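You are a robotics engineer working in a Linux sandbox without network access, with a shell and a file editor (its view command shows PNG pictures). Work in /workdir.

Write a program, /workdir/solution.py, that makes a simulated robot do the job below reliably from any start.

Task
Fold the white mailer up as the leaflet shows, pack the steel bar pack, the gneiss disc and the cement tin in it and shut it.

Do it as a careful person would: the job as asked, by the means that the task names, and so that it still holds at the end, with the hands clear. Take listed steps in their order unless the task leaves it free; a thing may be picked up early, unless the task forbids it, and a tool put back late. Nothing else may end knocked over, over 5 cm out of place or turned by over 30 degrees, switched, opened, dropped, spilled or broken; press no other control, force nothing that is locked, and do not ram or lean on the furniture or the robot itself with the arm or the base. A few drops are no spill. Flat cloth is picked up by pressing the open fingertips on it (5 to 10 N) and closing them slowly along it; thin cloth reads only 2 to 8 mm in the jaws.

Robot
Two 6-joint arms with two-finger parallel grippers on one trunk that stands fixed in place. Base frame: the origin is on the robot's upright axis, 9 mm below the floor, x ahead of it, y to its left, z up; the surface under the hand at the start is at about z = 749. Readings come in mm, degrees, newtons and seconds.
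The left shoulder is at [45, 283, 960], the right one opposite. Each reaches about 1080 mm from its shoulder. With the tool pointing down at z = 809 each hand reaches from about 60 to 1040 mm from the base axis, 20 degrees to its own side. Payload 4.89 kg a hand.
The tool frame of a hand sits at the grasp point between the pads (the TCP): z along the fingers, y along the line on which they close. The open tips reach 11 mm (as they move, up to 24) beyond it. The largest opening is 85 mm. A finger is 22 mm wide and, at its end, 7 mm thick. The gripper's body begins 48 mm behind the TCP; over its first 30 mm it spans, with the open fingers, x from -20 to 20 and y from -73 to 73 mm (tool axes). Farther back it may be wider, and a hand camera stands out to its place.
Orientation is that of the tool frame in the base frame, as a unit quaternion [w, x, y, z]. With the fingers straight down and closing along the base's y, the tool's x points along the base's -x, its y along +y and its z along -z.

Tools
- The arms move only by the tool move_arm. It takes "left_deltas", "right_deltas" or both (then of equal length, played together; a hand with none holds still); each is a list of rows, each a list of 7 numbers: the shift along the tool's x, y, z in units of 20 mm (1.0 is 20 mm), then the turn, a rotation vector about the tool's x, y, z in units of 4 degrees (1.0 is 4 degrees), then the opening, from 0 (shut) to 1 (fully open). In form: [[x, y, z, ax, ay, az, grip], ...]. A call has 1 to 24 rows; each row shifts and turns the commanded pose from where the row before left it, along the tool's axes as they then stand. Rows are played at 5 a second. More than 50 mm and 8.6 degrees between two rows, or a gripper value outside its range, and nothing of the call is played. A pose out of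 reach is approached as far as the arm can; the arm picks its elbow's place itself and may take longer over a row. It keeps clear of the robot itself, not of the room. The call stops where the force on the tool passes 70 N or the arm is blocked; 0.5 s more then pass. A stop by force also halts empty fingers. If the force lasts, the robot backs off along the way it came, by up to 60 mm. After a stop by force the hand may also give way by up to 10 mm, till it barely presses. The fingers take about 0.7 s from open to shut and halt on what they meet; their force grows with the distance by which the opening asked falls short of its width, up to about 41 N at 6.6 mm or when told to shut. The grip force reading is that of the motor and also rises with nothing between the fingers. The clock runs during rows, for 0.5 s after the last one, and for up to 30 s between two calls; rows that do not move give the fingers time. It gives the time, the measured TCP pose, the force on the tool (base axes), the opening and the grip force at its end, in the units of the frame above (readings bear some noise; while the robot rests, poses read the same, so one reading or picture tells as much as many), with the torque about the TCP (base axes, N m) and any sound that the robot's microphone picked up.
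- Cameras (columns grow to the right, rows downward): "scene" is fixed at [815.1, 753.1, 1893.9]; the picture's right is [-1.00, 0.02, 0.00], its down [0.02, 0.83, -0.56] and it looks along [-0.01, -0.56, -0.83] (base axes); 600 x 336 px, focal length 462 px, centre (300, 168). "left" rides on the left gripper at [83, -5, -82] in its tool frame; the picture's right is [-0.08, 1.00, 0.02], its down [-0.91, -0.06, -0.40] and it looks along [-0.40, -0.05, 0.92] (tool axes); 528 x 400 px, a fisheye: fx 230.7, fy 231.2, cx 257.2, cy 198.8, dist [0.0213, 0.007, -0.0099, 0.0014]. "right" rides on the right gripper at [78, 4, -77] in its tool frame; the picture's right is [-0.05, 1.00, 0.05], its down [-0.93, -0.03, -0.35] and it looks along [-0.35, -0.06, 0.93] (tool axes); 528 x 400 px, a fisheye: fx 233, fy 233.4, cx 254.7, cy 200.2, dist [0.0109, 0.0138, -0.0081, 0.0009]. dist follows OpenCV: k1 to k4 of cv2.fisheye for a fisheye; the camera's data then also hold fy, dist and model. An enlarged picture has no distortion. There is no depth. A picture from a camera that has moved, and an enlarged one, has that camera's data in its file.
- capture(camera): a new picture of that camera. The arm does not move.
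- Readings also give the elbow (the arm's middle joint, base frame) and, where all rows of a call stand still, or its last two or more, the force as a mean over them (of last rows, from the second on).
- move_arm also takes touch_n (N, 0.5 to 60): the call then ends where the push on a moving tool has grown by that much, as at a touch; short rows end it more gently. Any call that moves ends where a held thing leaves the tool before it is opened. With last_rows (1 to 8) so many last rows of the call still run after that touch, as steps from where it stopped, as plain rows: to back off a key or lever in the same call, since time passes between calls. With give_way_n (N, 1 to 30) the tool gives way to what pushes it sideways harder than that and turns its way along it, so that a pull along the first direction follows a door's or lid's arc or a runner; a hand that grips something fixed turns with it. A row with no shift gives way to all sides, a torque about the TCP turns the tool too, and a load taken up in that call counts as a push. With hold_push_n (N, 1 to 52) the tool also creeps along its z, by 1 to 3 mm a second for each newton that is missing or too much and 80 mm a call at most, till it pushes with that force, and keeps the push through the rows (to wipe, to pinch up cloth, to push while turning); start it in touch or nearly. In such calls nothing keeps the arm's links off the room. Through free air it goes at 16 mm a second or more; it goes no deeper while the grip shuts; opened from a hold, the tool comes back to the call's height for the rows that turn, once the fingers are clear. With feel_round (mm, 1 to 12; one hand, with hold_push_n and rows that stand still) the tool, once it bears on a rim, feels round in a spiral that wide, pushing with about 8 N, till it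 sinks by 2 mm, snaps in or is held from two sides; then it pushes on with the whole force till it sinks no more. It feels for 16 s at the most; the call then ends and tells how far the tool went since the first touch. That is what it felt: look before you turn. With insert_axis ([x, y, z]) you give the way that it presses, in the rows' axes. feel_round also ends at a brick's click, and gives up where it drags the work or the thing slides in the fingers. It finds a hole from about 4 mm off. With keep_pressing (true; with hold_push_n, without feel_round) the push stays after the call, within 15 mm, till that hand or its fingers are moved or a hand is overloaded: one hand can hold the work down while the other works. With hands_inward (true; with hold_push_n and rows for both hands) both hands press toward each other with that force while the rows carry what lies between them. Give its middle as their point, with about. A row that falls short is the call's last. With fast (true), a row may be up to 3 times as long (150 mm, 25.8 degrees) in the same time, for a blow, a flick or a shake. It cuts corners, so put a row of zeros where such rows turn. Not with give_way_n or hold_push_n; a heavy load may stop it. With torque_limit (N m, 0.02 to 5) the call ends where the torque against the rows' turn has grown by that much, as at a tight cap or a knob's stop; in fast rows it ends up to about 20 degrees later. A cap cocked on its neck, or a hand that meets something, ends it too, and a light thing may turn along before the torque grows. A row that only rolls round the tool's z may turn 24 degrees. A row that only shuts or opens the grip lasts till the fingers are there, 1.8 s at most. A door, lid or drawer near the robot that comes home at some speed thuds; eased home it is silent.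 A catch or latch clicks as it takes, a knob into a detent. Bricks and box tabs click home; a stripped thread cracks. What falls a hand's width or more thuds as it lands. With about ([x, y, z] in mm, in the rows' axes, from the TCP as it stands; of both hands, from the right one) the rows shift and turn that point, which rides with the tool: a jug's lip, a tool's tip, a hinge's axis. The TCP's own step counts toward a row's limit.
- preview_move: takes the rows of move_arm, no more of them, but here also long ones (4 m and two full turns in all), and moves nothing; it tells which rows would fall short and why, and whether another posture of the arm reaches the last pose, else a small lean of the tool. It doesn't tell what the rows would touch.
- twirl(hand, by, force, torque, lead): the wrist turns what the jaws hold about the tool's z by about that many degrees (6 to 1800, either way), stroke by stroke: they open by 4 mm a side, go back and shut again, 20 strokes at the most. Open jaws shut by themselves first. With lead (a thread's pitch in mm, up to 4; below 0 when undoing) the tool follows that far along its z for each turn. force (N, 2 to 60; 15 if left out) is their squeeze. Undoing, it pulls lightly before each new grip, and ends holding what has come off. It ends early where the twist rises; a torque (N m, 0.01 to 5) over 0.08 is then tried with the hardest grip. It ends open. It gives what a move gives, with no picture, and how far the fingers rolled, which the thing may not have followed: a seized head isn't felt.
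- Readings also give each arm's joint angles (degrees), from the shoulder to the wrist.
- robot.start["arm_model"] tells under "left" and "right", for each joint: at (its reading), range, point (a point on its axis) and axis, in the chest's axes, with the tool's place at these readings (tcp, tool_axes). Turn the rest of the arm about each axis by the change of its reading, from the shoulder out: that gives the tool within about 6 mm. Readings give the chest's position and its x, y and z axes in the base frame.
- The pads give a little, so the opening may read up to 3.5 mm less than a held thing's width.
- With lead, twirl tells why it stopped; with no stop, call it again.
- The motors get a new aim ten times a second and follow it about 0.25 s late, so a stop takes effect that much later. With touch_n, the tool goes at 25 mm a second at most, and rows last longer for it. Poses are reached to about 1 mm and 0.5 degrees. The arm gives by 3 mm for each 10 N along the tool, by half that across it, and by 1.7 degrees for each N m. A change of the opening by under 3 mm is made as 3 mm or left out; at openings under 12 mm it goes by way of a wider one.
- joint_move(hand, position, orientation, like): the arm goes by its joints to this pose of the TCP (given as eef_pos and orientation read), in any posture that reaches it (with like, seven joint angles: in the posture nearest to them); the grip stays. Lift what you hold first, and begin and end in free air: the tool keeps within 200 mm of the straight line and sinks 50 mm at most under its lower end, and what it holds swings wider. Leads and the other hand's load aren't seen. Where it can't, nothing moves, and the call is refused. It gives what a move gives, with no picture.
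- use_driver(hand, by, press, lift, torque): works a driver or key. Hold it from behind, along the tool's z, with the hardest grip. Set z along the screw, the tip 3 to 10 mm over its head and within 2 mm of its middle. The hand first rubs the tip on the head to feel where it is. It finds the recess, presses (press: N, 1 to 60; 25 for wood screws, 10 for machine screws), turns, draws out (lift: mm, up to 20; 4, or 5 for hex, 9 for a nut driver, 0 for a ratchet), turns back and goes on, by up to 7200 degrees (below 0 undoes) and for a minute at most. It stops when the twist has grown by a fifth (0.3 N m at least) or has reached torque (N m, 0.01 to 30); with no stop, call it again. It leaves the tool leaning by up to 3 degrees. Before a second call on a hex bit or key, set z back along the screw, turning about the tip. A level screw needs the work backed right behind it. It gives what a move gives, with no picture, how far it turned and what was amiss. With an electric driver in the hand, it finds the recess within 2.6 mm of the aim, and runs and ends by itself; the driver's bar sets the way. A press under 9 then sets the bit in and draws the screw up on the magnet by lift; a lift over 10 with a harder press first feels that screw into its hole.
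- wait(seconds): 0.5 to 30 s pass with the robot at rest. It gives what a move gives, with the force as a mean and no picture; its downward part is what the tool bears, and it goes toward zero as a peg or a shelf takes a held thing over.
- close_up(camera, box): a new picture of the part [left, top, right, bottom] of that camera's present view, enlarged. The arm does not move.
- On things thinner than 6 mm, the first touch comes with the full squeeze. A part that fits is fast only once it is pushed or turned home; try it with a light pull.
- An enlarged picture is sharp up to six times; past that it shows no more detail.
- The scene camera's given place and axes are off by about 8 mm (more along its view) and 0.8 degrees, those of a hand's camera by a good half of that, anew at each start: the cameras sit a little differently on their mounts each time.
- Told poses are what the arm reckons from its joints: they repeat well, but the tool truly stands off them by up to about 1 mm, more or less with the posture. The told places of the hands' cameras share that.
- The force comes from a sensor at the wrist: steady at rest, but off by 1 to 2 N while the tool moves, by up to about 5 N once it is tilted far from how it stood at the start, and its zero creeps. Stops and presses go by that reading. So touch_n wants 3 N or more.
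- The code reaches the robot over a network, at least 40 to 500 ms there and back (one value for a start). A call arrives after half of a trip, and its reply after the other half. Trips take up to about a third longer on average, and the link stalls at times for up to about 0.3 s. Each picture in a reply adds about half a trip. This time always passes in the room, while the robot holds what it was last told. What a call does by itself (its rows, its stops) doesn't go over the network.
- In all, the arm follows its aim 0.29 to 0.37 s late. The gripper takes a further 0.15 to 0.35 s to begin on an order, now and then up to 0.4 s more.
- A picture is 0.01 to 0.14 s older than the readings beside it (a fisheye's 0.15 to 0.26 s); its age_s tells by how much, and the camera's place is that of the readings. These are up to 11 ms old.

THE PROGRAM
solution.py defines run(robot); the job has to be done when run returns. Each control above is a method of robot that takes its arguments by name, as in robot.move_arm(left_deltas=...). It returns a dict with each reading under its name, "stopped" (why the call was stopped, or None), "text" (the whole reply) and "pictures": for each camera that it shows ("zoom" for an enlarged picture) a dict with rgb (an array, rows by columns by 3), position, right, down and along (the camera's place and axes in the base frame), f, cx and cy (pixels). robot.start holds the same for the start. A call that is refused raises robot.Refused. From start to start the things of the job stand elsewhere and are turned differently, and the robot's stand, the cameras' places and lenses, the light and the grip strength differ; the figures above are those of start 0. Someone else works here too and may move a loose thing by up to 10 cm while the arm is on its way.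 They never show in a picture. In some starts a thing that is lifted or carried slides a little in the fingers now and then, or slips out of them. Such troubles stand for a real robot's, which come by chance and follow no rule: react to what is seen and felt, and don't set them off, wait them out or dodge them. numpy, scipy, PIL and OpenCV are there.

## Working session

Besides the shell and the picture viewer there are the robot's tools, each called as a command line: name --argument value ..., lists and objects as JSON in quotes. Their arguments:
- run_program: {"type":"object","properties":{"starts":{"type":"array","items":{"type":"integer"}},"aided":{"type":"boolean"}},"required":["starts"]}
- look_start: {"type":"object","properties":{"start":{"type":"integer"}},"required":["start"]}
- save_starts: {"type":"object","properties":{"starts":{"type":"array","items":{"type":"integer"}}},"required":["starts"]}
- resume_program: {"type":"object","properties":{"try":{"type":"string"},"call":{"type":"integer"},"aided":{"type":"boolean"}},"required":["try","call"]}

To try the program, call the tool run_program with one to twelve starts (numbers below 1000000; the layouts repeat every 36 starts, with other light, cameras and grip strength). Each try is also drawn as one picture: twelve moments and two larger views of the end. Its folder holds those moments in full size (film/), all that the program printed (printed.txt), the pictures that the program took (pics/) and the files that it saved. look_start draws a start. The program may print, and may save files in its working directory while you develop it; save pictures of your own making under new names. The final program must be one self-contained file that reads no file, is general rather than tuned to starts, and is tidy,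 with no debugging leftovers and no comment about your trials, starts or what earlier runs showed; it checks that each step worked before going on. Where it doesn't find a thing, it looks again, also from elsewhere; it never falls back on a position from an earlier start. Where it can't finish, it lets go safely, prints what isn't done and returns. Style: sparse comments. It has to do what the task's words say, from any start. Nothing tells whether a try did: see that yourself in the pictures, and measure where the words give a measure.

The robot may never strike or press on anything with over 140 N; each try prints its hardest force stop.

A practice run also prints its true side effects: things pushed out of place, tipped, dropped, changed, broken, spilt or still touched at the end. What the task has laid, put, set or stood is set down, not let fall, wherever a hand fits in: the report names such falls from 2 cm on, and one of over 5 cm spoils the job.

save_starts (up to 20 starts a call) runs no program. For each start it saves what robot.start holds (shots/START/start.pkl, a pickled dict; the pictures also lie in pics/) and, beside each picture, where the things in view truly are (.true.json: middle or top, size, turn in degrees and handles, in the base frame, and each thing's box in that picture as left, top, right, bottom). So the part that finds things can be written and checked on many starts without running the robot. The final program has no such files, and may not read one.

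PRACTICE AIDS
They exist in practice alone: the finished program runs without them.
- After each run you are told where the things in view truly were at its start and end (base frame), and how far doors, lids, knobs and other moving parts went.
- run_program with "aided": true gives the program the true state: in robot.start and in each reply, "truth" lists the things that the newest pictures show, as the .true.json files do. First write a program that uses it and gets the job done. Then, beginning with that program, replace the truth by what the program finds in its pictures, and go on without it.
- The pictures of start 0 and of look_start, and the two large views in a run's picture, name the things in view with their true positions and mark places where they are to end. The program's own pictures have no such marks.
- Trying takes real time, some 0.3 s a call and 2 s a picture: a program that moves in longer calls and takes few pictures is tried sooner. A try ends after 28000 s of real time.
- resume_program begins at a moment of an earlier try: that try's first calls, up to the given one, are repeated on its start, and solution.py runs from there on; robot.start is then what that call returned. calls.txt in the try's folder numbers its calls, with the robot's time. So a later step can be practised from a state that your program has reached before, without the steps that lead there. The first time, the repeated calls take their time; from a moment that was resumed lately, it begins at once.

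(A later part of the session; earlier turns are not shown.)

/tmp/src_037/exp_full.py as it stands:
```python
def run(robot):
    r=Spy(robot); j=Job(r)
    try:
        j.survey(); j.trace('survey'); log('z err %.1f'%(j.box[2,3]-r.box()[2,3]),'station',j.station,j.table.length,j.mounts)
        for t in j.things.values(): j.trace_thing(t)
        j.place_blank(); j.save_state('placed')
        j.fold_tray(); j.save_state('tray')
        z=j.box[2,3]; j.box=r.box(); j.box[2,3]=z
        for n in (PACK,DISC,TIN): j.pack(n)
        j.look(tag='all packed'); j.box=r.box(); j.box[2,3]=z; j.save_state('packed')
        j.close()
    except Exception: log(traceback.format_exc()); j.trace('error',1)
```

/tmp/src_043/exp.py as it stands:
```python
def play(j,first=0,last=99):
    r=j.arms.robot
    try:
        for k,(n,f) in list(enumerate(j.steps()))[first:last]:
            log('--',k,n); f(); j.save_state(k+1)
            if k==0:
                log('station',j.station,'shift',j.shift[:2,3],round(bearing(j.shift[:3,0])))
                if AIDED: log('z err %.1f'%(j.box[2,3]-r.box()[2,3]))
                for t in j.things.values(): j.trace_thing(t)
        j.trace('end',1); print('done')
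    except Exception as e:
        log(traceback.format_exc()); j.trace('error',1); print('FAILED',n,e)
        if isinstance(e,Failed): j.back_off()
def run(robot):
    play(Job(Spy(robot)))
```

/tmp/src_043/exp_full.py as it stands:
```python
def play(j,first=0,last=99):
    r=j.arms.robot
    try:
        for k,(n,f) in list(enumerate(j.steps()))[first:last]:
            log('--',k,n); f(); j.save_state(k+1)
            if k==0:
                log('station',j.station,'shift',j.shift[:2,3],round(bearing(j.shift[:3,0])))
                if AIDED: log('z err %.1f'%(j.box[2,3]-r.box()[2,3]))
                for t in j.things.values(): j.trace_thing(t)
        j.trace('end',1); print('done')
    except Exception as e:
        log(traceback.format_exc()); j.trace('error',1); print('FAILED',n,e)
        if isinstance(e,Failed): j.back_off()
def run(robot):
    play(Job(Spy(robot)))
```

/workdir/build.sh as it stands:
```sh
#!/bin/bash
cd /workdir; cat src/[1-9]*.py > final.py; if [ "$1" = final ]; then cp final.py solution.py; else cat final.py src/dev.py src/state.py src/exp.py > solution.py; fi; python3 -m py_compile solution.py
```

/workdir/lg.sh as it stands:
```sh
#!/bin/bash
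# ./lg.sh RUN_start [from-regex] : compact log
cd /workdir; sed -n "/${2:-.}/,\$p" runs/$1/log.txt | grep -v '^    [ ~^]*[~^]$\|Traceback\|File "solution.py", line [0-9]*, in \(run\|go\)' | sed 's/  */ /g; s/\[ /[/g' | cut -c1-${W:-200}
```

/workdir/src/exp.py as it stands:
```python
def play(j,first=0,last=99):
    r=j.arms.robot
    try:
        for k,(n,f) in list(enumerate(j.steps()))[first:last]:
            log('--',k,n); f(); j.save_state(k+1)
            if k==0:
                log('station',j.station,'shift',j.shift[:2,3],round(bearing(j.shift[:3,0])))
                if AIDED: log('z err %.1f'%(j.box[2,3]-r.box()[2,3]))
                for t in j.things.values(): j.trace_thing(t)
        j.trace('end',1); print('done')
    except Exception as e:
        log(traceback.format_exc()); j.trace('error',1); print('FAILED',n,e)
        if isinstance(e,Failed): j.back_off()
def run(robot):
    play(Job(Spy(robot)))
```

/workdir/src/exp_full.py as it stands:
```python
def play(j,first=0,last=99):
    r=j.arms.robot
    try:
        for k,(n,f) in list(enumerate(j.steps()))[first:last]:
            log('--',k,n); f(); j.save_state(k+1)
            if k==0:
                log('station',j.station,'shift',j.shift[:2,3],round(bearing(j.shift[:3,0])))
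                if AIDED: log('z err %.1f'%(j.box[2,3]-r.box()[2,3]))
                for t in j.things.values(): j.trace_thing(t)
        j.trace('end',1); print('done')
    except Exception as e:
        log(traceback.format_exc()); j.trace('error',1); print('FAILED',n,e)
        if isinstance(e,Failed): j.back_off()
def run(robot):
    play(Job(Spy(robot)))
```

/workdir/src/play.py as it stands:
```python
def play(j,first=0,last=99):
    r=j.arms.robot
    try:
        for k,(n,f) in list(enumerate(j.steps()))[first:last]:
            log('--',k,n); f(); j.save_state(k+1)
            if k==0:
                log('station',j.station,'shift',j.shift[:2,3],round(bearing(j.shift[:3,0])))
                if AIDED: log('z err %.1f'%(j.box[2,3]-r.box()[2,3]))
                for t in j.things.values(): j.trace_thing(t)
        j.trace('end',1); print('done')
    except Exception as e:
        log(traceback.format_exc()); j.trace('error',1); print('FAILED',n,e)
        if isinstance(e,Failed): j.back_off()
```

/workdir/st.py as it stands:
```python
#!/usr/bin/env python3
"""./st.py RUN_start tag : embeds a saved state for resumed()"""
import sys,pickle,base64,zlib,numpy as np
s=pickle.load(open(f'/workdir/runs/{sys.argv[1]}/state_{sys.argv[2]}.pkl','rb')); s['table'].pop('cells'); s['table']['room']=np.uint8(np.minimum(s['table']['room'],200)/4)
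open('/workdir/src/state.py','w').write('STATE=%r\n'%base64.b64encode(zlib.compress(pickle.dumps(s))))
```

View /workdir/pics/m.png

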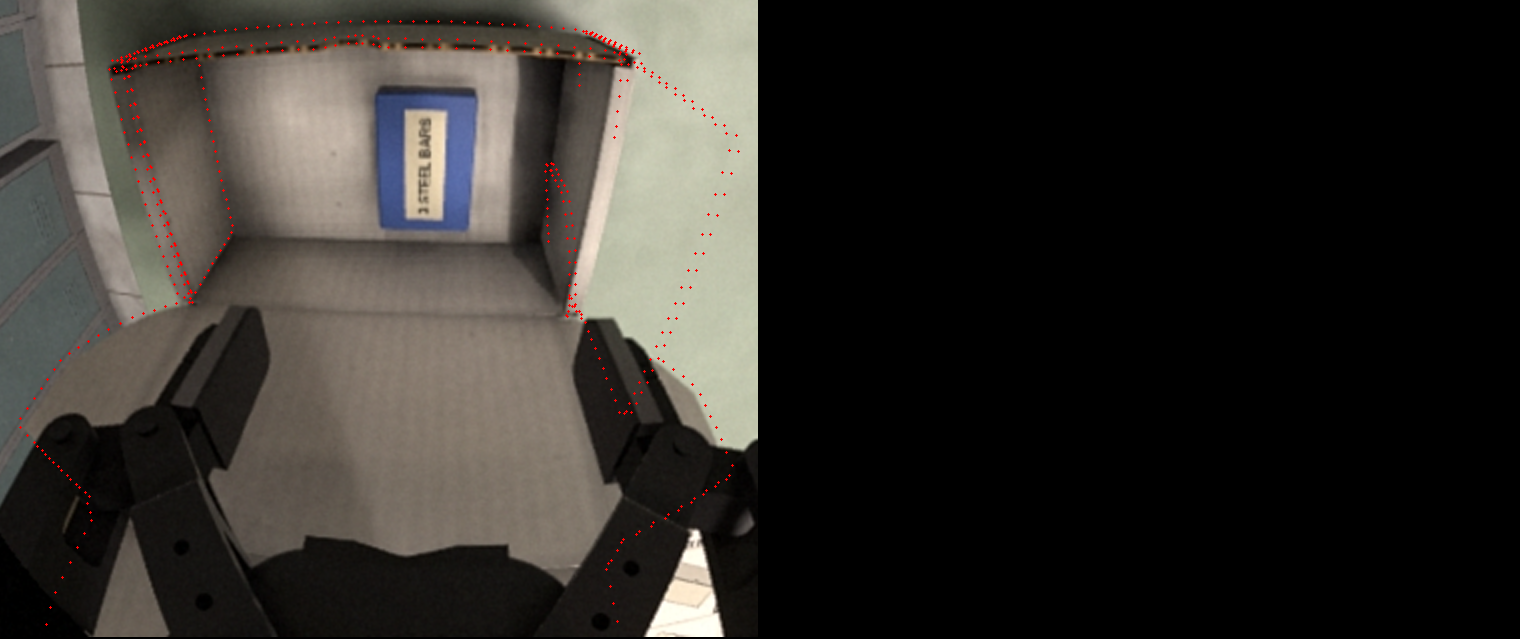

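```bash
cd /workdir && ./st.py 047_start27 17 && cat src/play.py > src/exp.py && echo 'def run(robot):
    global ONLY
    ONLY=("back wall","front wall","lid","flap")
    r,j=resumed(robot); play(j,17,18)' >> src/exp.py && ./build.sh
```

```text
(no output)
```

resume_program --try "047_start27" --call 416 --aided true

```text
start 27: the program ran to its end; ended at 780 s after 25 calls; force stops 0; side effects: none; picture: runs/048_start27/film.png
truly, at the start (base frame, mm): white mailer middle [660.0, 388.0, 736.0], turned -23.0 degrees; steel bar pack middle [430.0, 203.0, 742.0], turned 162.0 degrees; white mailer inside top [661.0, 391.0, 737.0], turned -23.0 degrees; gneiss disc middle [443.0, 336.0, 743.0], turned 41.0 degrees; cement tin middle [669.0, 762.0, 743.0], turned -144.0 degrees; white mailer left inner wall middle [472.0, 468.0, 736.0], turned to 0.0 degrees (shut 90.0, open 0.0); white mailer left wall top middle [503.0, 454.0, 736.0], turned to 0.0 degrees (shut 90.0, open 0.0); white mailer left back ear middle [578.0, 522.0, 736.0], turned to 0.0 degrees (shut 90.0, open 0.0); white mailer left outer wall middle [535.0, 441.0, 736.0], turned to 0.0 degrees (shut 90.0, open 0.0); white mailer left lid wing middle [626.0, 604.0, 736.0], turned to 0.0 degrees (shut 90.0, open 0.0); white mailer left front ear middle [506.0, 353.0, 736.0], turned to -0.0 degrees (shut 90.0, open 0.0); white mailer back wall middle [696.0, 473.0, 736.0], turned to -0.0 degrees (shut 90.0, open 0.0); white mailer lid middle [732.0, 557.0, 736.0], turned to -0.0 degrees (shut 90.0, open 0.0); white mailer front wall middle [623.0, 302.0, 736.0], turned to 0.0 degrees (shut 90.0, open 0.0)
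truly, at the end (base frame, mm): white mailer right wall top middle [469.0, 13.0, 799.0], turned to 86.9 degrees (shut 90.0, open 0.0); white mailer left wall top middle [491.0, 213.0, 799.0], turned to 90.1 degrees (shut 90.0, open 0.0); white mailer right outer wall middle [469.0, 10.0, 768.0], turned to 89.6 degrees (shut 90.0, open 0.0); white mailer left outer wall middle [492.0, 216.0, 768.0], turned to 89.6 degrees (shut 90.0, open 0.0); white mailer right inner wall middle [470.0, 17.0, 768.0], turned to 92.4 degrees (shut 90.0, open 0.0); white mailer right lid wing middle [471.0, 24.0, 773.0], turned to 94.9 degrees (shut 90.0, open 0.0); white mailer left inner wall middle [491.0, 209.0, 768.0], turned to 89.2 degrees (shut 90.0, open 0.0); white mailer left lid wing middle [490.0, 202.0, 773.0], turned to 95.3 degrees (shut 90.0, open 0.0); white mailer lid middle [481.0, 113.0, 796.0], turned to 91.0 degrees (shut 90.0, open 0.0); white mailer front wall middle [419.0, 120.0, 767.0], turned to 89.2 degrees (shut 90.0, open 0.0); white mailer tuck flap middle [422.0, 119.0, 766.0], turned to 88.6 degrees (shut 90.0, open 0.0); white mailer back wall middle [541.0, 106.0, 767.0], turned to 91.2 degrees (shut 90.0, open 0.0)
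truly, parts that move: white mailer left inner wall turns from 90 (shut) to 0 (open) degrees: 0 at the start, 0 to 116.2 on the way, 89.2 at the end; white mailer left wall top turns from 90 (shut) to 0 (open) degrees: 0 at the start, 0 to 98.6 on the way, 90.1 at the end; white mailer left back ear turns from 90 (shut) to 0 (open) degrees: 0 at the start, -12.1 to 158.4 on the way, 89.6 at the end; white mailer left outer wall turns from 90 (shut) to 0 (open) degrees: 0 at the start, 0 to 90.4 on the way, 89.6 at the end; white mailer left lid wing turns from 90 (shut) to 0 (open) degrees: 0 at the start, 0 to 162.3 on the way, 95.3 at the end; white mailer left front ear turns from 90 (shut) to 0 (open) degrees: -0 at the start, -17.2 to 160.9 on the way, 89.5 at the end; white mailer back wall turns from 90 (shut) to 0 (open) degrees: -0 at the start, -0 to 140.6 on the way, 91.2 at the end; white mailer lid turns from 90 (shut) to 0 (open) degrees: -0 at the start, -8.1 to 91 on the way, 91 at the end
done
```

```bash
cd /workdir; W=170 ./lg.sh 048_start27 | sed 's/ llw=95//; s/ rlw=95//'
```

```text
-- 17 shutting the lid
 3 738.4 rim held l[-109 1 63] e0 w86 F[0 -6 24] r[221 -67 170] e1 w0 F[-1 2 0] box [0 0 0 0] bw=91 fw=90 l=50 tf=49
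 5 744.1 straddle l[-109 1 63] e0 w86 F[0 -5 24] r[15 -42 133] e1 w71 F[-2 0 1] box [0 0 0 0] fw=90 l=50 tf=49
 6 746.4 tuck 56 66 l[-109 1 63] e0 w86 F[0 -5 24] r[15 -45 112] e1 w71 F[-1 -1 2] box [0 0 0 0] fw=90 l=59 tf=56
 7 747.5 tuck 55 82 l[-109 1 63] e0 w86 F[0 -4 24] r[15 -36 106] e1 w71 F[-2 -2 1] box [0 0 0 0] fw=90 l=59 tf=72
 8 748.6 tuck 53 98 l[-109 1 63] e1 w86 F[0 -4 23] r[15 -24 101] e1 w72 F[0 -3 2] box [0 1 1 0] fw=90 l=59 tf=86
 9 750.0 tuck 53 116 l[-109 1 63] e1 w86 F[2 -3 24] r[15 -9 94] e1 w72 F[-1 -3 2] box [0 1 1 0] fw=90 l=58 tf=108
 10 751.1 tuck 62 116 l[-109 1 63] e1 w86 F[1 -3 25] r[15 -13 83] e1 w71 F[0 -2 2] box [0 1 1 0] fw=90 l=65 tf=108
 11 753.0 tuck 68 111 l[-109 2 63] e1 w86 F[2 -3 25] r[15 -17 79] e1 w71 F[-1 0 2] box [0 2 1 0] fw=90 l=67 tf=106
 >> 12 stopped in row 2 (right hand): the held thing left the tool; the commanded pose is now the measured one
 12 754.1 over l[-109 2 63] e0 w86 F[2 -3 25] r[15 -35 75] e0 w70 F[-1 2 2] box [0 1 1 0] fw=90 l=80 tf=98
 13 755.9 near l[-109 2 63] e0 w86 F[1 -3 24] r[15 -70 69] e1 w70 F[-1 2 0] box [0 1 1 0] fw=89 l=87 tf=93
 >> 14 touch
 14 758.0 home l[-109 2 63] e0 w86 F[1 -3 24] r[15 -73 62] e0 w70 F[-1 1 1] box [0 1 1 0] fw=89 l=91 tf=89
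 ~~ drift right [-1.7 -0.1 1. ] 0.44
 fits 0.62 0.62 {'lid': 90, 'flap': 85}
 fits 0.58 0.58 {'lid': 91, 'flap': 66}
 24 775.9 inspected l[-222 -70 170] e1 w0 F[-1 -1 0] r[219 -70 169] e0 w0 F[0 1 0] box [-1 0 1 0] bw=91 fw=89 l=91
== state 18 call 24
 25 775.9 end l[-222 -70 170] e1 w0 F[-1 -1 0] r[219 -70 169] e0 w0 F[0 1 0] box [-1 0 1 0] bw=91 fw=89 l=91 tf=89
```

```bash
cd /workdir; cat src/play.py > src/exp.py && echo 'def run(robot):
    global ONLY
    ONLY=("back wall","front wall","lid","flap")
    r,j=resumed(robot); j.inspect(["lid"],j.angles|{"lid":90,"flap":90}); play(j,17,18)' >> src/exp.py && ./build.sh
```

```text
(no output)
```

resume_program --try "047_start27" --call 438 --aided true

```text
start 27: the program ran to its end; ended at 822 s after 29 calls; force stops 0; side effects: none; picture: runs/049_start27/film.png
truly, at the start (base frame, mm): white mailer middle [660.0, 388.0, 736.0], turned -23.0 degrees; steel bar pack middle [430.0, 203.0, 742.0], turned 162.0 degrees; white mailer inside top [661.0, 391.0, 737.0], turned -23.0 degrees; gneiss disc middle [443.0, 336.0, 743.0], turned 41.0 degrees; cement tin middle [669.0, 762.0, 743.0], turned -144.0 degrees; white mailer left inner wall middle [472.0, 468.0, 736.0], turned to 0.0 degrees (shut 90.0, open 0.0); white mailer left wall top middle [503.0, 454.0, 736.0], turned to 0.0 degrees (shut 90.0, open 0.0); white mailer left back ear middle [578.0, 522.0, 736.0], turned to 0.0 degrees (shut 90.0, open 0.0); white mailer left outer wall middle [535.0, 441.0, 736.0], turned to 0.0 degrees (shut 90.0, open 0.0); white mailer left lid wing middle [626.0, 604.0, 736.0], turned to 0.0 degrees (shut 90.0, open 0.0); white mailer left front ear middle [506.0, 353.0, 736.0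], turned to -0.0 degrees (shut 90.0, open 0.0); white mailer back wall middle [696.0, 473.0, 736.0], turned to -0.0 degrees (shut 90.0, open 0.0); white mailer lid middle [732.0, 557.0, 736.0], turned to -0.0 degrees (shut 90.0, open 0.0); white mailer front wall middle [623.0, 302.0, 736.0], turned to 0.0 degrees (shut 90.0, open 0.0)
truly, at the end (base frame, mm): white mailer right wall top middle [486.0, 13.0, 799.0], turned to 86.9 degrees (shut 90.0, open 0.0); white mailer left wall top middle [494.0, 213.0, 799.0], turned to 90.1 degrees (shut 90.0, open 0.0); white mailer right outer wall middle [486.0, 10.0, 768.0], turned to 89.6 degrees (shut 90.0, open 0.0); white mailer left outer wall middle [495.0, 217.0, 768.0], turned to 89.6 degrees (shut 90.0, open 0.0); white mailer right inner wall middle [486.0, 17.0, 768.0], turned to 92.5 degrees (shut 90.0, open 0.0); white mailer right lid wing middle [486.0, 23.0, 773.0], turned to 94.9 degrees (shut 90.0, open 0.0); white mailer left inner wall middle [494.0, 210.0, 768.0], turned to 89.2 degrees (shut 90.0, open 0.0); white mailer left lid wing middle [494.0, 203.0, 773.0], turned to 95.2 degrees (shut 90.0, open 0.0); white mailer lid middle [490.0, 113.0, 796.0], turned to 91.0 degrees (shut 90.0, open 0.0); white mailer front wall middle [428.0, 116.0, 767.0], turned to 89.2 degrees (shut 90.0, open 0.0); white mailer tuck flap middle [431.0, 116.0, 766.0], turned to 88.6 degrees (shut 90.0, open 0.0); white mailer back wall middle [551.0, 111.0, 767.0], turned to 91.2 degrees (shut 90.0, open 0.0)
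truly, parts that move: white mailer left inner wall turns from 90 (shut) to 0 (open) degrees: 0 at the start, 0 to 89.2 on the way, 89.2 at the end; white mailer left wall top turns from 90 (shut) to 0 (open) degrees: 0 at the start, 0 to 90.1 on the way, 90.1 at the end; white mailer left back ear turns from 90 (shut) to 0 (open) degrees: 0 at the start, 0 to 0 on the way, 0 at the end; white mailer left outer wall turns from 90 (shut) to 0 (open) degrees: 0 at the start, 0 to 89.6 on the way, 89.6 at the end; white mailer left lid wing turns from 90 (shut) to 0 (open) degrees: 0 at the start, 0 to 95.3 on the way, 95.2 at the end; white mailer left front ear turns from 90 (shut) to 0 (open) degrees: -0 at the start, -0 to -0 on the way, -0 at the end; white mailer back wall turns from 90 (shut) to 0 (open) degrees: -0 at the start, -0 to 91.2 on the way, 91.2 at the end; white mailer lid turns from 90 (shut) to 0 (open) degrees: -0 at the start, -0 to 91 on the way, 91 at the end
done
```

```bash
cd /workdir; W=170 ./lg.sh 049_start27 | sed 's/ llw=95//; s/ rlw=95//'
```

```text
 fits 0.32 0.33 {'lid': 91, 'flap': 85}
 fits 0.24 0.70 {'lid': 57, 'flap': 38}
 6 776.7 inspected l[-224 -65 169] e1 w0 F[0 0 0] r[215 -98 170] e1 w0 F[0 1 -1] box [0 -2 0 0] bw=91 fw=91 l=54 tf=41
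-- 17 shutting the lid
 8 786.0 rim held l[-109 0 63] e0 w86 F[0 -6 23] r[215 -99 170] e1 w0 F[-1 1 -1] box [0 -1 0 0] bw=91 fw=91 l=54 tf=41
 10 792.0 straddle l[-109 1 63] e0 w86 F[1 -6 26] r[16 -51 127] e1 w70 F[-1 1 1] box [0 -1 0 0] bw=91 fw=91 l=54 tf=41
 11 793.2 tuck 56 66 l[-109 1 63] e0 w86 F[1 -5 25] r[16 -46 111] e1 w71 F[-1 0 1] box [0 -1 0 0] bw=91 fw=91 l=59 tf=57
 12 794.3 tuck 55 82 l[-109 1 63] e1 w86 F[0 -5 26] r[16 -36 106] e1 w71 F[1 -2 1] box [0 -1 0 0] bw=90 fw=91 l=60 tf=73
 13 795.5 tuck 53 98 l[-109 1 63] e1 w86 F[0 -4 25] r[16 -24 101] e1 w71 F[1 -3 2] box [0 0 0 0] bw=88 fw=91 l=60 tf=89
 14 796.8 tuck 53 116 l[-109 2 63] e1 w86 F[1 -3 25] r[16 -11 93] e2 w71 F[2 -4 1] box [0 0 1 0] bw=87 fw=91 l=60 tf=108
 15 798.0 tuck 62 116 l[-109 2 63] e1 w86 F[0 -3 25] r[16 -13 83] e1 w71 F[1 -2 1] box [0 0 1 0] bw=88 fw=91 l=66 tf=110
 16 798.9 tuck 68 111 l[-109 2 63] e1 w86 F[0 -3 25] r[16 -18 78] e1 w71 F[-2 -2 2] box [0 0 1 0] bw=88 fw=91 l=70 tf=105
 17 800.3 over l[-109 2 63] e1 w86 F[0 -4 26] r[16 -35 75] e2 w71 F[-1 2 2] box [0 0 1 0] bw=91 fw=90 l=80 tf=98
 18 802.0 near l[-109 2 63] e1 w86 F[0 -3 25] r[16 -70 70] e1 w70 F[-1 2 1] box [0 0 1 0] bw=91 fw=89 l=87 tf=93
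 >> 19 touch
 19 804.1 home l[-109 2 63] e0 w86 F[0 -3 25] r[16 -73 62] e0 w71 F[-2 1 2] box [0 0 1 0] bw=91 fw=89 l=91 tf=89
 fits 0.63 0.63 {'lid': 90, 'flap': 85}
 fits 0.62 0.62 {'lid': 93, 'flap': 53}
 28 818.1 inspected l[-220 -68 171] e1 w0 F[0 -1 0] r[219 -70 169] e1 w0 F[-1 1 0] box [0 0 0 0] bw=91 fw=89 l=91
== state 18 call 28
 29 818.1 end l[-220 -68 171] e1 w0 F[0 -1 0] r[219 -70 169] e1 w0 F[-1 1 0] box [0 0 0 0] bw=91 fw=89 l=91 tf=89
```

```bash
cd /workdir; cp src/exp_full.py src/exp.py; ./build.sh; cp -r src /tmp/src_050
```

```text
(no output)
```

run_program --starts '[75,76,80,81,82,83,85,87,88,90,91,53]' --aided true

```text
start 75: the program ran to its end; ended at 715 s after 378 calls; force stops 0; side effects: none; picture: runs/050_start75/film.png
truly, at the start (base frame, mm): white mailer middle [708.0, 96.0, 736.0], turned -131.0 degrees; steel bar pack middle [418.0, -184.0, 742.0], turned 171.0 degrees; white mailer inside top [711.0, 93.0, 738.0], turned -131.0 degrees; gneiss disc middle [506.0, -109.0, 743.0], turned -150.0 degrees; cement tin middle [865.0, 309.0, 744.0], turned -147.0 degrees; white mailer right lid wing middle [772.0, -113.0, 736.0], turned to 0.0 degrees (shut 90.0, open 0.0); white mailer left front ear middle [723.0, 252.0, 736.0], turned to -0.0 degrees (shut 90.0, open 0.0); white mailer right back ear middle [694.0, -61.0, 736.0], turned to 0.0 degrees (shut 90.0, open 0.0); white mailer right inner wall middle [574.0, -58.0, 736.0], turned to 0.0 degrees (shut 90.0, open 0.0); white mailer front wall middle [638.0, 157.0, 736.0], turned to 0.0 degrees (shut 90.0, open 0.0); white mailer right wall top middle [597.0, -32.0, 736.0], turned to 0.0 degrees (shut 90.0, open 0.0); white mailer left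 wall top middle [820.0, 224.0, 736.0], turned to 0.0 degrees (shut 90.0, open 0.0); white mailer left inner wall middle [842.0, 250.0, 736.0], turned to 0.0 degrees (shut 90.0, open 0.0); white mailer left outer wall middle [797.0, 198.0, 736.0], turned to 0.0 degrees (shut 90.0, open 0.0); white mailer right outer wall middle [620.0, -6.0, 736.0], turned to 0.0 degrees (shut 90.0, open 0.0); white mailer tuck flap middle [913.0, -83.0, 736.0], turned to -0.0 degrees (shut 90.0, open 0.0)
truly, at the end (base frame, mm): white mailer right wall top middle [638.0, 9.0, 799.0], turned to 89.2 degrees (shut 90.0, open 0.0); white mailer left wall top middle [752.0, 173.0, 799.0], turned to 86.0 degrees (shut 90.0, open 0.0); white mailer right outer wall middle [636.0, 6.0, 768.0], turned to 89.6 degrees (shut 90.0, open 0.0); white mailer left outer wall middle [754.0, 176.0, 768.0], turned to 89.6 degrees (shut 90.0, open 0.0); white mailer right inner wall middle [640.0, 12.0, 768.0], turned to 90.1 degrees (shut 90.0, open 0.0); white mailer left inner wall middle [750.0, 170.0, 769.0], turned to 93.4 degrees (shut 90.0, open 0.0); white mailer right lid wing middle [644.0, 17.0, 773.0], turned to 95.3 degrees (shut 90.0, open 0.0); white mailer left lid wing middle [747.0, 165.0, 773.0], turned to 93.8 degrees (shut 90.0, open 0.0); white mailer lid middle [695.0, 91.0, 797.0], turned to 91.0 degrees (shut 90.0, open 0.0); white mailer front wall middle [644.0, 126.0, 767.0], turned to 89.2 degrees (shut 90.0, open 0.0); white mailer tuck flap middle [647.0, 125.0, 766.0], turned to 88.6 degrees (shut 90.0, open 0.0); white mailer back wall middle [745.0, 56.0, 768.0], turned to 91.2 degrees (shut 90.0, open 0.0)
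truly, parts that move: white mailer right lid wing turns from 90 (shut) to 0 (open) degrees: 0 at the start, 0 to 161.9 on the way, 95.3 at the end; white mailer left front ear turns from 90 (shut) to 0 (open) degrees: -0 at the start, -18.1 to 159.8 on the way, 89.5 at the end; white mailer right back ear turns from 90 (shut) to 0 (open) degrees: 0 at the start, -16.7 to 155.4 on the way, 89.5 at the end; white mailer right inner wall turns from 90 (shut) to 0 (open) degrees: 0 at the start, 0 to 119.8 on the way, 90.1 at the end; white mailer front wall turns from 90 (shut) to 0 (open) degrees: 0 at the start, -4.1 to 142.9 on the way, 89.2 at the end; white mailer right wall top turns from 90 (shut) to 0 (open) degrees: 0 at the start, 0 to 99.1 on the way, 89.2 at the end; white mailer left wall top turns from 90 (shut) to 0 (open) degrees: 0 at the start, 0 to 98.9 on the way, 86 at the end; white mailer left inner wall turns from 90 (shut) to 0 (open) degrees: 0 at the start, 0 to 119.2 on the way, 93.4 at the end
done

start 76: the program ran to its end; ended at 901 s after 437 calls; force stops 0; side effects: none; picture: runs/050_start76/film.png
truly, at the start (base frame, mm): white mailer middle [685.0, 149.0, 732.0], turned -104.0 degrees; steel bar pack middle [554.0, -121.0, 739.0], turned -49.0 degrees; white mailer inside top [689.0, 148.0, 733.0], turned -104.0 degrees; gneiss disc middle [402.0, -180.0, 740.0], turned -117.0 degrees; cement tin middle [974.0, 421.0, 740.0], turned 23.0 degrees; white mailer right inner wall middle [634.0, -49.0, 732.0], turned to 0.0 degrees (shut 90.0, open 0.0); white mailer right wall top middle [642.0, -16.0, 732.0], turned to 0.0 degrees (shut 90.0, open 0.0); white mailer right front ear middle [564.0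, 48.0, 732.0], turned to -0.0 degrees (shut 90.0, open 0.0); white mailer right outer wall middle [651.0, 18.0, 732.0], turned to 0.0 degrees (shut 90.0, open 0.0); white mailer left inner wall middle [736.0, 347.0, 732.0], turned to 0.0 degrees (shut 90.0, open 0.0); white mailer left front ear middle [628.0, 295.0, 732.0], turned to -0.0 degrees (shut 90.0, open 0.0); white mailer right back ear middle [742.0, 3.0, 732.0], turned to 0.0 degrees (shut 90.0, open 0.0); white mailer left wall top middle [727.0, 313.0, 732.0], turned to 0.0 degrees (shut 90.0, open 0.0); white mailer left outer wall middle [719.0, 280.0, 732.0], turned to 0.0 degrees (shut 90.0, open 0.0); white mailer front wall middle [595.0, 172.0, 732.0], turned to 0.0 degrees (shut 90.0, open 0.0); white mailer left back ear middle [806.0, 249.0, 732.0], turned to 0.0 degrees (shut 90.0, open 0.0)
truly, at the end (base frame, mm): white mailer right wall top middle [606.0, 59.0, 795.0], turned to 89.5 degrees (shut 90.0, open 0.0); white mailer left wall top middle [691.0, 240.0, 795.0], turned to 87.4 degrees (shut 90.0, open 0.0); white mailer right outer wall middle [604.0, 56.0, 764.0], turned to 89.6 degrees (shut 90.0, open 0.0); white mailer left outer wall middle [692.0, 243.0, 764.0], turned to 89.6 degrees (shut 90.0, open 0.0); white mailer right inner wall middle [607.0, 62.0, 764.0], turned to 89.9 degrees (shut 90.0, open 0.0); white mailer right lid wing middle [610.0, 68.0, 769.0], turned to 95.2 degrees (shut 90.0, open 0.0); white mailer left inner wall middle [689.0, 237.0, 764.0], turned to 92.0 degrees (shut 90.0, open 0.0); white mailer left lid wing middle [687.0, 231.0, 769.0], turned to 95.0 degrees (shut 90.0, open 0.0); white mailer lid middle [648.0, 149.0, 793.0], turned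 to 91.0 degrees (shut 90.0, open 0.0); white mailer front wall middle [592.0, 176.0, 763.0], turned to 89.2 degrees (shut 90.0, open 0.0); white mailer tuck flap middle [595.0, 175.0, 762.0], turned to 88.6 degrees (shut 90.0, open 0.0); white mailer back wall middle [703.0, 124.0, 764.0], turned to 91.2 degrees (shut 90.0, open 0.0)
truly, parts that move: white mailer right inner wall turns from 90 (shut) to 0 (open) degrees: 0 at the start, 0 to 108.4 on the way, 89.9 at the end; white mailer right wall top turns from 90 (shut) to 0 (open) degrees: 0 at the start, 0 to 99.5 on the way, 89.5 at the end; white mailer right front ear turns from 90 (shut) to 0 (open) degrees: -0 at the start, -23.4 to 160.9 on the way, 89.6 at the end; white mailer right outer wall turns from 90 (shut) to 0 (open) degrees: 0 at the start, 0 to 90.5 on the way, 89.6 at the end; white mailer left inner wall turns from 90 (shut) to 0 (open) degrees: 0 at the start, 0 to 118.7 on the way, 92 at the end; white mailer left front ear turns from 90 (shut) to 0 (open) degrees: -0 at the start, -23.4 to 161.3 on the way, 89.5 at the end; white mailer right back ear turns from 90 (shut) to 0 (open) degrees: 0 at the start, -17.1 to 154.6 on the way, 89.5 at the end; white mailer left wall top turns from 90 (shut) to 0 (open) degrees: 0 at the start, 0 to 99.2 on the way, 87.4 at the end
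done

start 80: the program ran to its end; ended at 850 s after 441 calls; force stops 0; side effects: none; picture: runs/050_start80/film.png
truly, at the start (base frame, mm): white mailer middle [685.0, 41.0, 732.0], turned -115.0 degrees; steel bar pack middle [481.0, -291.0, 740.0], turned -178.0 degrees; white mailer inside top [689.0, 39.0, 734.0], turned -115.0 degrees; gneiss disc middle [1019.0, 319.0, 739.0], turned 45.0 degrees; cement tin middle [472.0, -162.0, 740.0], turned -52.0 degrees; white mailer left front ear middle [655.0, 195.0, 732.0], turned to -0.0 degrees (shut 90.0, open 0.0); white mailer right inner wall middle [599.0, -144.0, 732.0], turned to 0.0 degrees (shut 90.0, open 0.0); white mailer right back ear middle [715.0, -113.0, 732.0], turned to 0.0 degrees (shut 90.0, open 0.0); white mailer left wall top middle [756.0, 195.0, 732.0], turned to 0.0 degrees (shut 90.0, open 0.0); white mailer left inner wall middle [771.0, 226.0, 732.0], turned to 0.0 degrees (shut 90.0, open 0.0); white mailer right wall top middle [614.0, -113.0, 732.0], turned to 0.0 degrees (shut 90.0, open 0.0); white mailer left outer wall middle [742.0, 163.0, 732.0], turned to 0.0 degrees (shut 90.0, open 0.0); white mailer right lid wing middle [805.0, -142.0, 732.0], turned to 0.0 degrees (shut 90.0, open 0.0); white mailer front wall middle [601.0, 80.0, 732.0], turned to 0.0 degrees (shut 90.0, open 0.0); white mailer right outer wall middle [628.0, -82.0, 732.0], turned to 0.0 degrees (shut 90.0, open 0.0); white mailer right front ear middle [548.0, -36.0, 732.0], turned to -0.0 degrees (shut 90.0, open 0.0)
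truly, at the end (base frame, mm): white mailer middle [670.0, 69.0, 732.0], turned -129.0 degrees; steel bar pack middle [707.0, 114.0, 743.0], turned 142.0 degrees; gneiss disc middle [614.0, 48.0, 742.0], turned 3.0 degrees; white mailer right wall top middle [607.0, -9.0, 796.0], turned to 86.9 degrees (shut 90.0, open 0.0); white mailer left wall top middle [734.0, 146.0, 795.0], turned to 91.6 degrees (shut 90.0, open 0.0); white mailer right lid wing middle [611.0, 1.0, 778.0], turned to 94.2 degrees (shut 90.0, open 0.0); white mailer right outer wall middle [604.0, -11.0, 764.0], turned to 89.6 degrees (shut 90.0, open 0.0); white mailer left lid wing middle [725.0, 139.0, 779.0], turned to 96.5 degrees (shut 90.0, open 0.0); white mailer left outer wall middle [736.0, 148.0, 764.0], turned to 89.6 degrees (shut 90.0, open 0.0); white mailer lid middle [671.0, 68.0, 802.0], turned to 83.0 degrees (shut 90.0, open 0.0); white mailer tuck flap middle [625.0, 106.0, 780.0], turned to 96.0 degrees (shut 90.0, open 0.0); white mailer front wall middle [623.0, 108.0, 764.0], turned to 89.7 degrees (shut 90.0, open 0.0); white mailer back wall middle [717.0, 30.0, 764.0], turned to 91.2 degrees (shut 90.0, open 0.0)
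truly, parts that move: white mailer left front ear turns from 90 (shut) to 0 (open) degrees: -0 at the start, -20.4 to 159.2 on the way, 89.5 at the end; white mailer right inner wall turns from 90 (shut) to 0 (open) degrees: 0 at the start, 0 to 120.1 on the way, 92.4 at the end; white mailer right back ear turns from 90 (shut) to 0 (open) degrees: 0 at the start, -13.8 to 157 on the way, 89.5 at the end; white mailer left wall top turns from 90 (shut) to 0 (open) degrees: 0 at the start, 0 to 99.1 on the way, 91.6 at the end; white mailer left inner wall turns from 90 (shut) to 0 (open) degrees: 0 at the start, 0 to 120.6 on the way, 87.7 at the end; white mailer right wall top turns from 90 (shut) to 0 (open) degrees: 0 at the start, 0 to 99.6 on the way, 86.9 at the end; white mailer left outer wall turns from 90 (shut) to 0 (open) degrees: 0 at the start, 0 to 90.4 on the way, 89.6 at the end; white mailer right lid wing turns from 90 (shut) to 0 (open) degrees: 0 at the start, 0 to 160.5 on the way, 94.2 at the end
done

start 81: the program ran to its end; ended at 864 s after 415 calls; force stops 0; side effects: none; picture: runs/050_start81/film.png
truly, at the start (base frame, mm): white mailer middle [748.0, 200.0, 748.0], turned -103.0 degrees; steel bar pack middle [537.0, -21.0, 755.0], turned 35.0 degrees; white mailer inside top [752.0, 199.0, 749.0], turned -103.0 degrees; gneiss disc middle [944.0, 479.0, 755.0], turned -128.0 degrees; cement tin middle [445.0, -59.0, 756.0], turned 116.0 degrees; white mailer right inner wall middle [700.0, 2.0, 748.0], turned to 0.0 degrees (shut 90.0, open 0.0); white mailer right wall top middle [708.0, 35.0, 748.0], turned to 0.0 degrees (shut 90.0, open 0.0); white mailer left front ear middle [688.0, 346.0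, 748.0], turned to -0.0 degrees (shut 90.0, open 0.0); white mailer right outer wall middle [716.0, 69.0, 748.0], turned to 0.0 degrees (shut 90.0, open 0.0); white mailer right front ear middle [629.0, 98.0, 748.0], turned to -0.0 degrees (shut 90.0, open 0.0); white mailer left inner wall middle [795.0, 399.0, 748.0], turned to 0.0 degrees (shut 90.0, open 0.0); white mailer right back ear middle [807.0, 55.0, 748.0], turned to 0.0 degrees (shut 90.0, open 0.0); white mailer left wall top middle [787.0, 365.0, 748.0], turned to 0.0 degrees (shut 90.0, open 0.0); white mailer left outer wall middle [779.0, 331.0, 748.0], turned to 0.0 degrees (shut 90.0, open 0.0); white mailer front wall middle [658.0, 222.0, 748.0], turned to 0.0 degrees (shut 90.0, open 0.0); white mailer right lid wing middle [901.0, 45.0, 748.0], turned to 0.0 degrees (shut 90.0, open 0.0)
truly, at the end (base frame, mm): white mailer right wall top middle [599.0, 70.0, 811.0], turned to 84.8 degrees (shut 90.0, open 0.0); white mailer left wall top middle [677.0, 254.0, 811.0], turned to 86.7 degrees (shut 90.0, open 0.0); white mailer right outer wall middle [597.0, 67.0, 780.0], turned to 89.6 degrees (shut 90.0, open 0.0); white mailer left outer wall middle [678.0, 257.0, 780.0], turned to 89.6 degrees (shut 90.0, open 0.0); white mailer right inner wall middle [600.0, 73.0, 780.0], turned to 94.5 degrees (shut 90.0, open 0.0); white mailer right lid wing middle [603.0, 79.0, 785.0], turned to 93.9 degrees (shut 90.0, open 0.0); white mailer left inner wall middle [675.0, 251.0, 780.0], turned to 92.6 degrees (shut 90.0, open 0.0); white mailer left lid wing middle [673.0, 245.0, 785.0], turned to 95.7 degrees (shut 90.0, open 0.0); white mailer lid middle [638.0, 162.0, 808.0], turned to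 91.2 degrees (shut 90.0, open 0.0); white mailer front wall middle [581.0, 186.0, 779.0], turned to 89.3 degrees (shut 90.0, open 0.0); white mailer tuck flap middle [584.0, 185.0, 778.0], turned to 88.4 degrees (shut 90.0, open 0.0); white mailer back wall middle [694.0, 138.0, 779.0], turned to 91.0 degrees (shut 90.0, open 0.0)
truly, parts that move: white mailer right inner wall turns from 90 (shut) to 0 (open) degrees: 0 at the start, 0 to 119.8 on the way, 94.5 at the end; white mailer right wall top turns from 90 (shut) to 0 (open) degrees: 0 at the start, 0 to 99.4 on the way, 84.8 at the end; white mailer left front ear turns from 90 (shut) to 0 (open) degrees: -0 at the start, -17.8 to 160.5 on the way, 89.5 at the end; white mailer right outer wall turns from 90 (shut) to 0 (open) degrees: 0 at the start, 0 to 90.4 on the way, 89.6 at the end; white mailer right front ear turns from 90 (shut) to 0 (open) degrees: -0 at the start, -17.8 to 157.7 on the way, 89.6 at the end; white mailer left inner wall turns from 90 (shut) to 0 (open) degrees: 0 at the start, 0 to 113.9 on the way, 92.6 at the end; white mailer right back ear turns from 90 (shut) to 0 (open) degrees: 0 at the start, -14.2 to 158.3 on the way, 89.5 at the end; white mailer left wall top turns from 90 (shut) to 0 (open) degrees: 0 at the start, 0 to 93.7 on the way, 86.7 at the end
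done

start 82: the program crashed; ended at 7 s after 10 calls; force stops 0; side effects: none; picture: runs/050_start82/film.png
truly, at the start (base frame, mm): white mailer middle [690.0, 232.0, 732.0], turned -124.0 degrees; steel bar pack middle [900.0, 571.0, 739.0], turned 2.0 degrees; white mailer inside top [693.0, 230.0, 733.0], turned -124.0 degrees; gneiss disc middle [496.0, 38.0, 740.0], turned -83.0 degrees; cement tin middle [450.0, -85.0, 740.0], turned -152.0 degrees; white mailer right inner wall middle [574.0, 63.0, 732.0], turned to 0.0 degrees (shut 90.0, open 0.0); white mailer right wall top middle [594.0, 92.0, 732.0], turned to 0.0 degrees (shut 90.0, open 0.0); white mailer right outer wall middle [613.0, 120.0, 732.0], turned to 0.0 degrees (shut 90.0, open 0.0); white mailer right back ear middle [693.0, 75.0, 732.0], turned to 0.0 degrees (shut 90.0, open 0.0); white mailer right front ear middle [542.0, 179.0, 732.0], turned to -0.0 degrees (shut 90.0, open 0.0); white mailer left front ear middle [686.0, 389.0, 732.0], turned to -0.0 degrees (shut 90.0, open 0.0); white mailer front wall middle [613.0, 284.0, 732.0], turned to 0.0 degrees (shut 90.0, open 0.0); white mailer right lid wing middle [777.0, 32.0, 732.0], turned to 0.0 degrees (shut 90.0, open 0.0); white mailer back wall middle [767.0, 179.0, 732.0], turned to -0.0 degrees (shut 90.0, open 0.0); white mailer left outer wall middle [766.0, 343.0, 732.0], turned to 0.0 degrees (shut 90.0, open 0.0); white mailer left wall top middle [786.0, 372.0, 732.0], turned to 0.0 degrees (shut 90.0, open 0.0)
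truly, at the end (base frame, mm): white mailer middle [690.0, 232.0, 732.0], turned -124.0 degrees; steel bar pack middle [900.0, 571.0, 739.0], turned 2.0 degrees; white mailer inside top [693.0, 230.0, 733.0], turned -124.0 degrees; gneiss disc middle [496.0, 38.0, 740.0], turned -83.0 degrees; cement tin middle [450.0, -85.0, 740.0], turned -152.0 degrees; white mailer front wall middle [613.0, 284.0, 732.0], turned to 0.0 degrees (shut 90.0, open 0.0); white mailer left outer wall middle [766.0, 343.0, 732.0], turned to 0.0 degrees (shut 90.0, open 0.0); white mailer left front ear middle [686.0, 389.0, 732.0], turned to -0.0 degrees (shut 90.0, open 0.0); white mailer left wall top middle [786.0, 372.0, 732.0], turned to 0.0 degrees (shut 90.0, open 0.0); white mailer back wall middle [767.0, 179.0, 732.0], turned to -0.0 degrees (shut 90.0, open 0.0); white mailer left back ear middle [837.0, 285.0, 732.0], turned to 0.0 degrees (shut 90.0, open 0.0); white mailer left inner wall middle [805.0, 400.0, 732.0], turned to 0.0 degrees (shut 90.0, open 0.0); white mailer right lid wing middle [777.0, 32.0, 732.0], turned to 0.0 degrees (shut 90.0, open 0.0); white mailer right back ear middle [693.0, 75.0, 732.0], turned to 0.0 degrees (shut 90.0, open 0.0); white mailer right front ear middle [542.0, 179.0, 732.0], turned to -0.0 degrees (shut 90.0, open 0.0); white mailer right outer wall middle [613.0, 120.0, 732.0], turned to 0.0 degrees (shut 90.0, open 0.0)
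truly, parts that move: white mailer right inner wall turns from 90 (shut) to 0 (open) degrees: 0 at the start, 0 to 0 on the way, 0 at the end; white mailer right wall top turns from 90 (shut) to 0 (open) degrees: 0 at the start, 0 to 0 on the way, 0 at the end; white mailer right outer wall turns from 90 (shut) to 0 (open) degrees: 0 at the start, 0 to 0 on the way, 0 at the end; white mailer right back ear turns from 90 (shut) to 0 (open) degrees: 0 at the start, 0 to 0 on the way, 0 at the end; white mailer right front ear turns from 90 (shut) to 0 (open) degrees: -0 at the start, -0 to -0 on the way, -0 at the end; white mailer left front ear turns from 90 (shut) to 0 (open) degrees: -0 at the start, -0 to -0 on the way, -0 at the end; white mailer front wall turns from 90 (shut) to 0 (open) degrees: 0 at the start, 0 to 0 on the way, 0 at the end; white mailer right lid wing turns from 90 (shut) to 0 (open) degrees: 0 at the start, 0 to 0 on the way, 0 at the end
Traceback (most recent call last):
  File "solution.py", line 1960, in play
    log('--',k,n); f(); j.save_state(k+1)
                   ~^^
  File "solution.py", line 1097, in survey
    raise Failed("the flat mailer was not found")
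<run_path>.Failed: the flat mailer was not found

During handling of the above exception, another exception occurred:

Traceback (most recent call last):
  File "solution.py", line 1970, in run
    play(Job(Spy(robot)))
    ~~~~^^^^^^^^^^^^^^^^^
  File "solution.py", line 1967, in play
    log(traceback.format_exc()); j.trace('error',1); print('FAILED',n,e)
                                 ~~~~~~~^^^^^^^^^^^
  File "solution.py", line 1898, in trace
    r.close_up(camera='scene',box=zoombox(self._cam,apply(self.box,(0,0,60)),150))
                                                    ~~~~~^^^^^^^^^^^^^^^^^^^
  File "solution.py", line 65, in apply
    return np.asarray(points, float) @ T[:3, :3].T + T[:3, 3]
                                       ~^^^^^^^^
TypeError: 'NoneType' object is not subscriptable

start 83: the program ran to its end; ended at 864 s after 421 calls; force stops 0; side effects: none; picture: runs/050_start83/film.png
truly, at the start (base frame, mm): white mailer middle [793.0, 221.0, 746.0], turned 171.0 degrees; steel bar pack middle [504.0, -94.0, 753.0], turned 12.0 degrees; white mailer inside top [792.0, 217.0, 747.0], turned 171.0 degrees; gneiss disc middle [566.0, -13.0, 754.0], turned 160.0 degrees; cement tin middle [892.0, 462.0, 754.0], turned 148.0 degrees; white mailer right inner wall middle [591.0, 253.0, 746.0], turned to -0.0 degrees (shut 90.0, open 0.0); white mailer right wall top middle [625.0, 248.0, 746.0], turned to -0.0 degrees (shut 90.0, open 0.0); white mailer right front ear middle [682.0, 331.0, 746.0], turned to -0.0 degrees (shut 90.0, open 0.0); white mailer right outer wall middle [660.0, 242.0, 746.0], turned to -0.0 degrees (shut 90.0, open 0.0); white mailer right back ear middle [653.0, 150.0, 746.0], turned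 to 0.0 degrees (shut 90.0, open 0.0); white mailer right lid wing middle [650.0, 56.0, 746.0], turned to 0.0 degrees (shut 90.0, open 0.0); white mailer tuck flap middle [750.0, -48.0, 746.0], turned to -0.0 degrees (shut 90.0, open 0.0); white mailer lid middle [764.0, 39.0, 746.0], turned to -0.0 degrees (shut 90.0, open 0.0); white mailer front wall middle [808.0, 312.0, 746.0], turned to 0.0 degrees (shut 90.0, open 0.0); white mailer back wall middle [778.0, 129.0, 746.0], turned to -0.0 degrees (shut 90.0, open 0.0)
truly, at the end (base frame, mm): white mailer right wall top middle [624.0, 50.0, 809.0], turned to 91.4 degrees (shut 90.0, open 0.0); white mailer left wall top middle [718.0, 227.0, 809.0], turned to 84.7 degrees (shut 90.0, open 0.0); white mailer right outer wall middle [622.0, 47.0, 778.0], turned to 89.6 degrees (shut 90.0, open 0.0); white mailer left outer wall middle [719.0, 230.0, 778.0], turned to 89.6 degrees (shut 90.0, open 0.0); white mailer right lid wing middle [629.0, 59.0, 783.0], turned to 93.6 degrees (shut 90.0, open 0.0); white mailer left inner wall middle [716.0, 224.0, 779.0], turned to 94.7 degrees (shut 90.0, open 0.0); white mailer right inner wall middle [626.0, 54.0, 778.0], turned to 87.9 degrees (shut 90.0, open 0.0); white mailer left lid wing middle [713.0, 218.0, 783.0], turned to 95.6 degrees (shut 90.0, open 0.0); white mailer lid middle [671.0, 139.0, 807.0], turned to 91.0 degrees (shut 90.0, open 0.0); white mailer front wall middle [616.0, 168.0, 777.0], turned to 89.2 degrees (shut 90.0, open 0.0)
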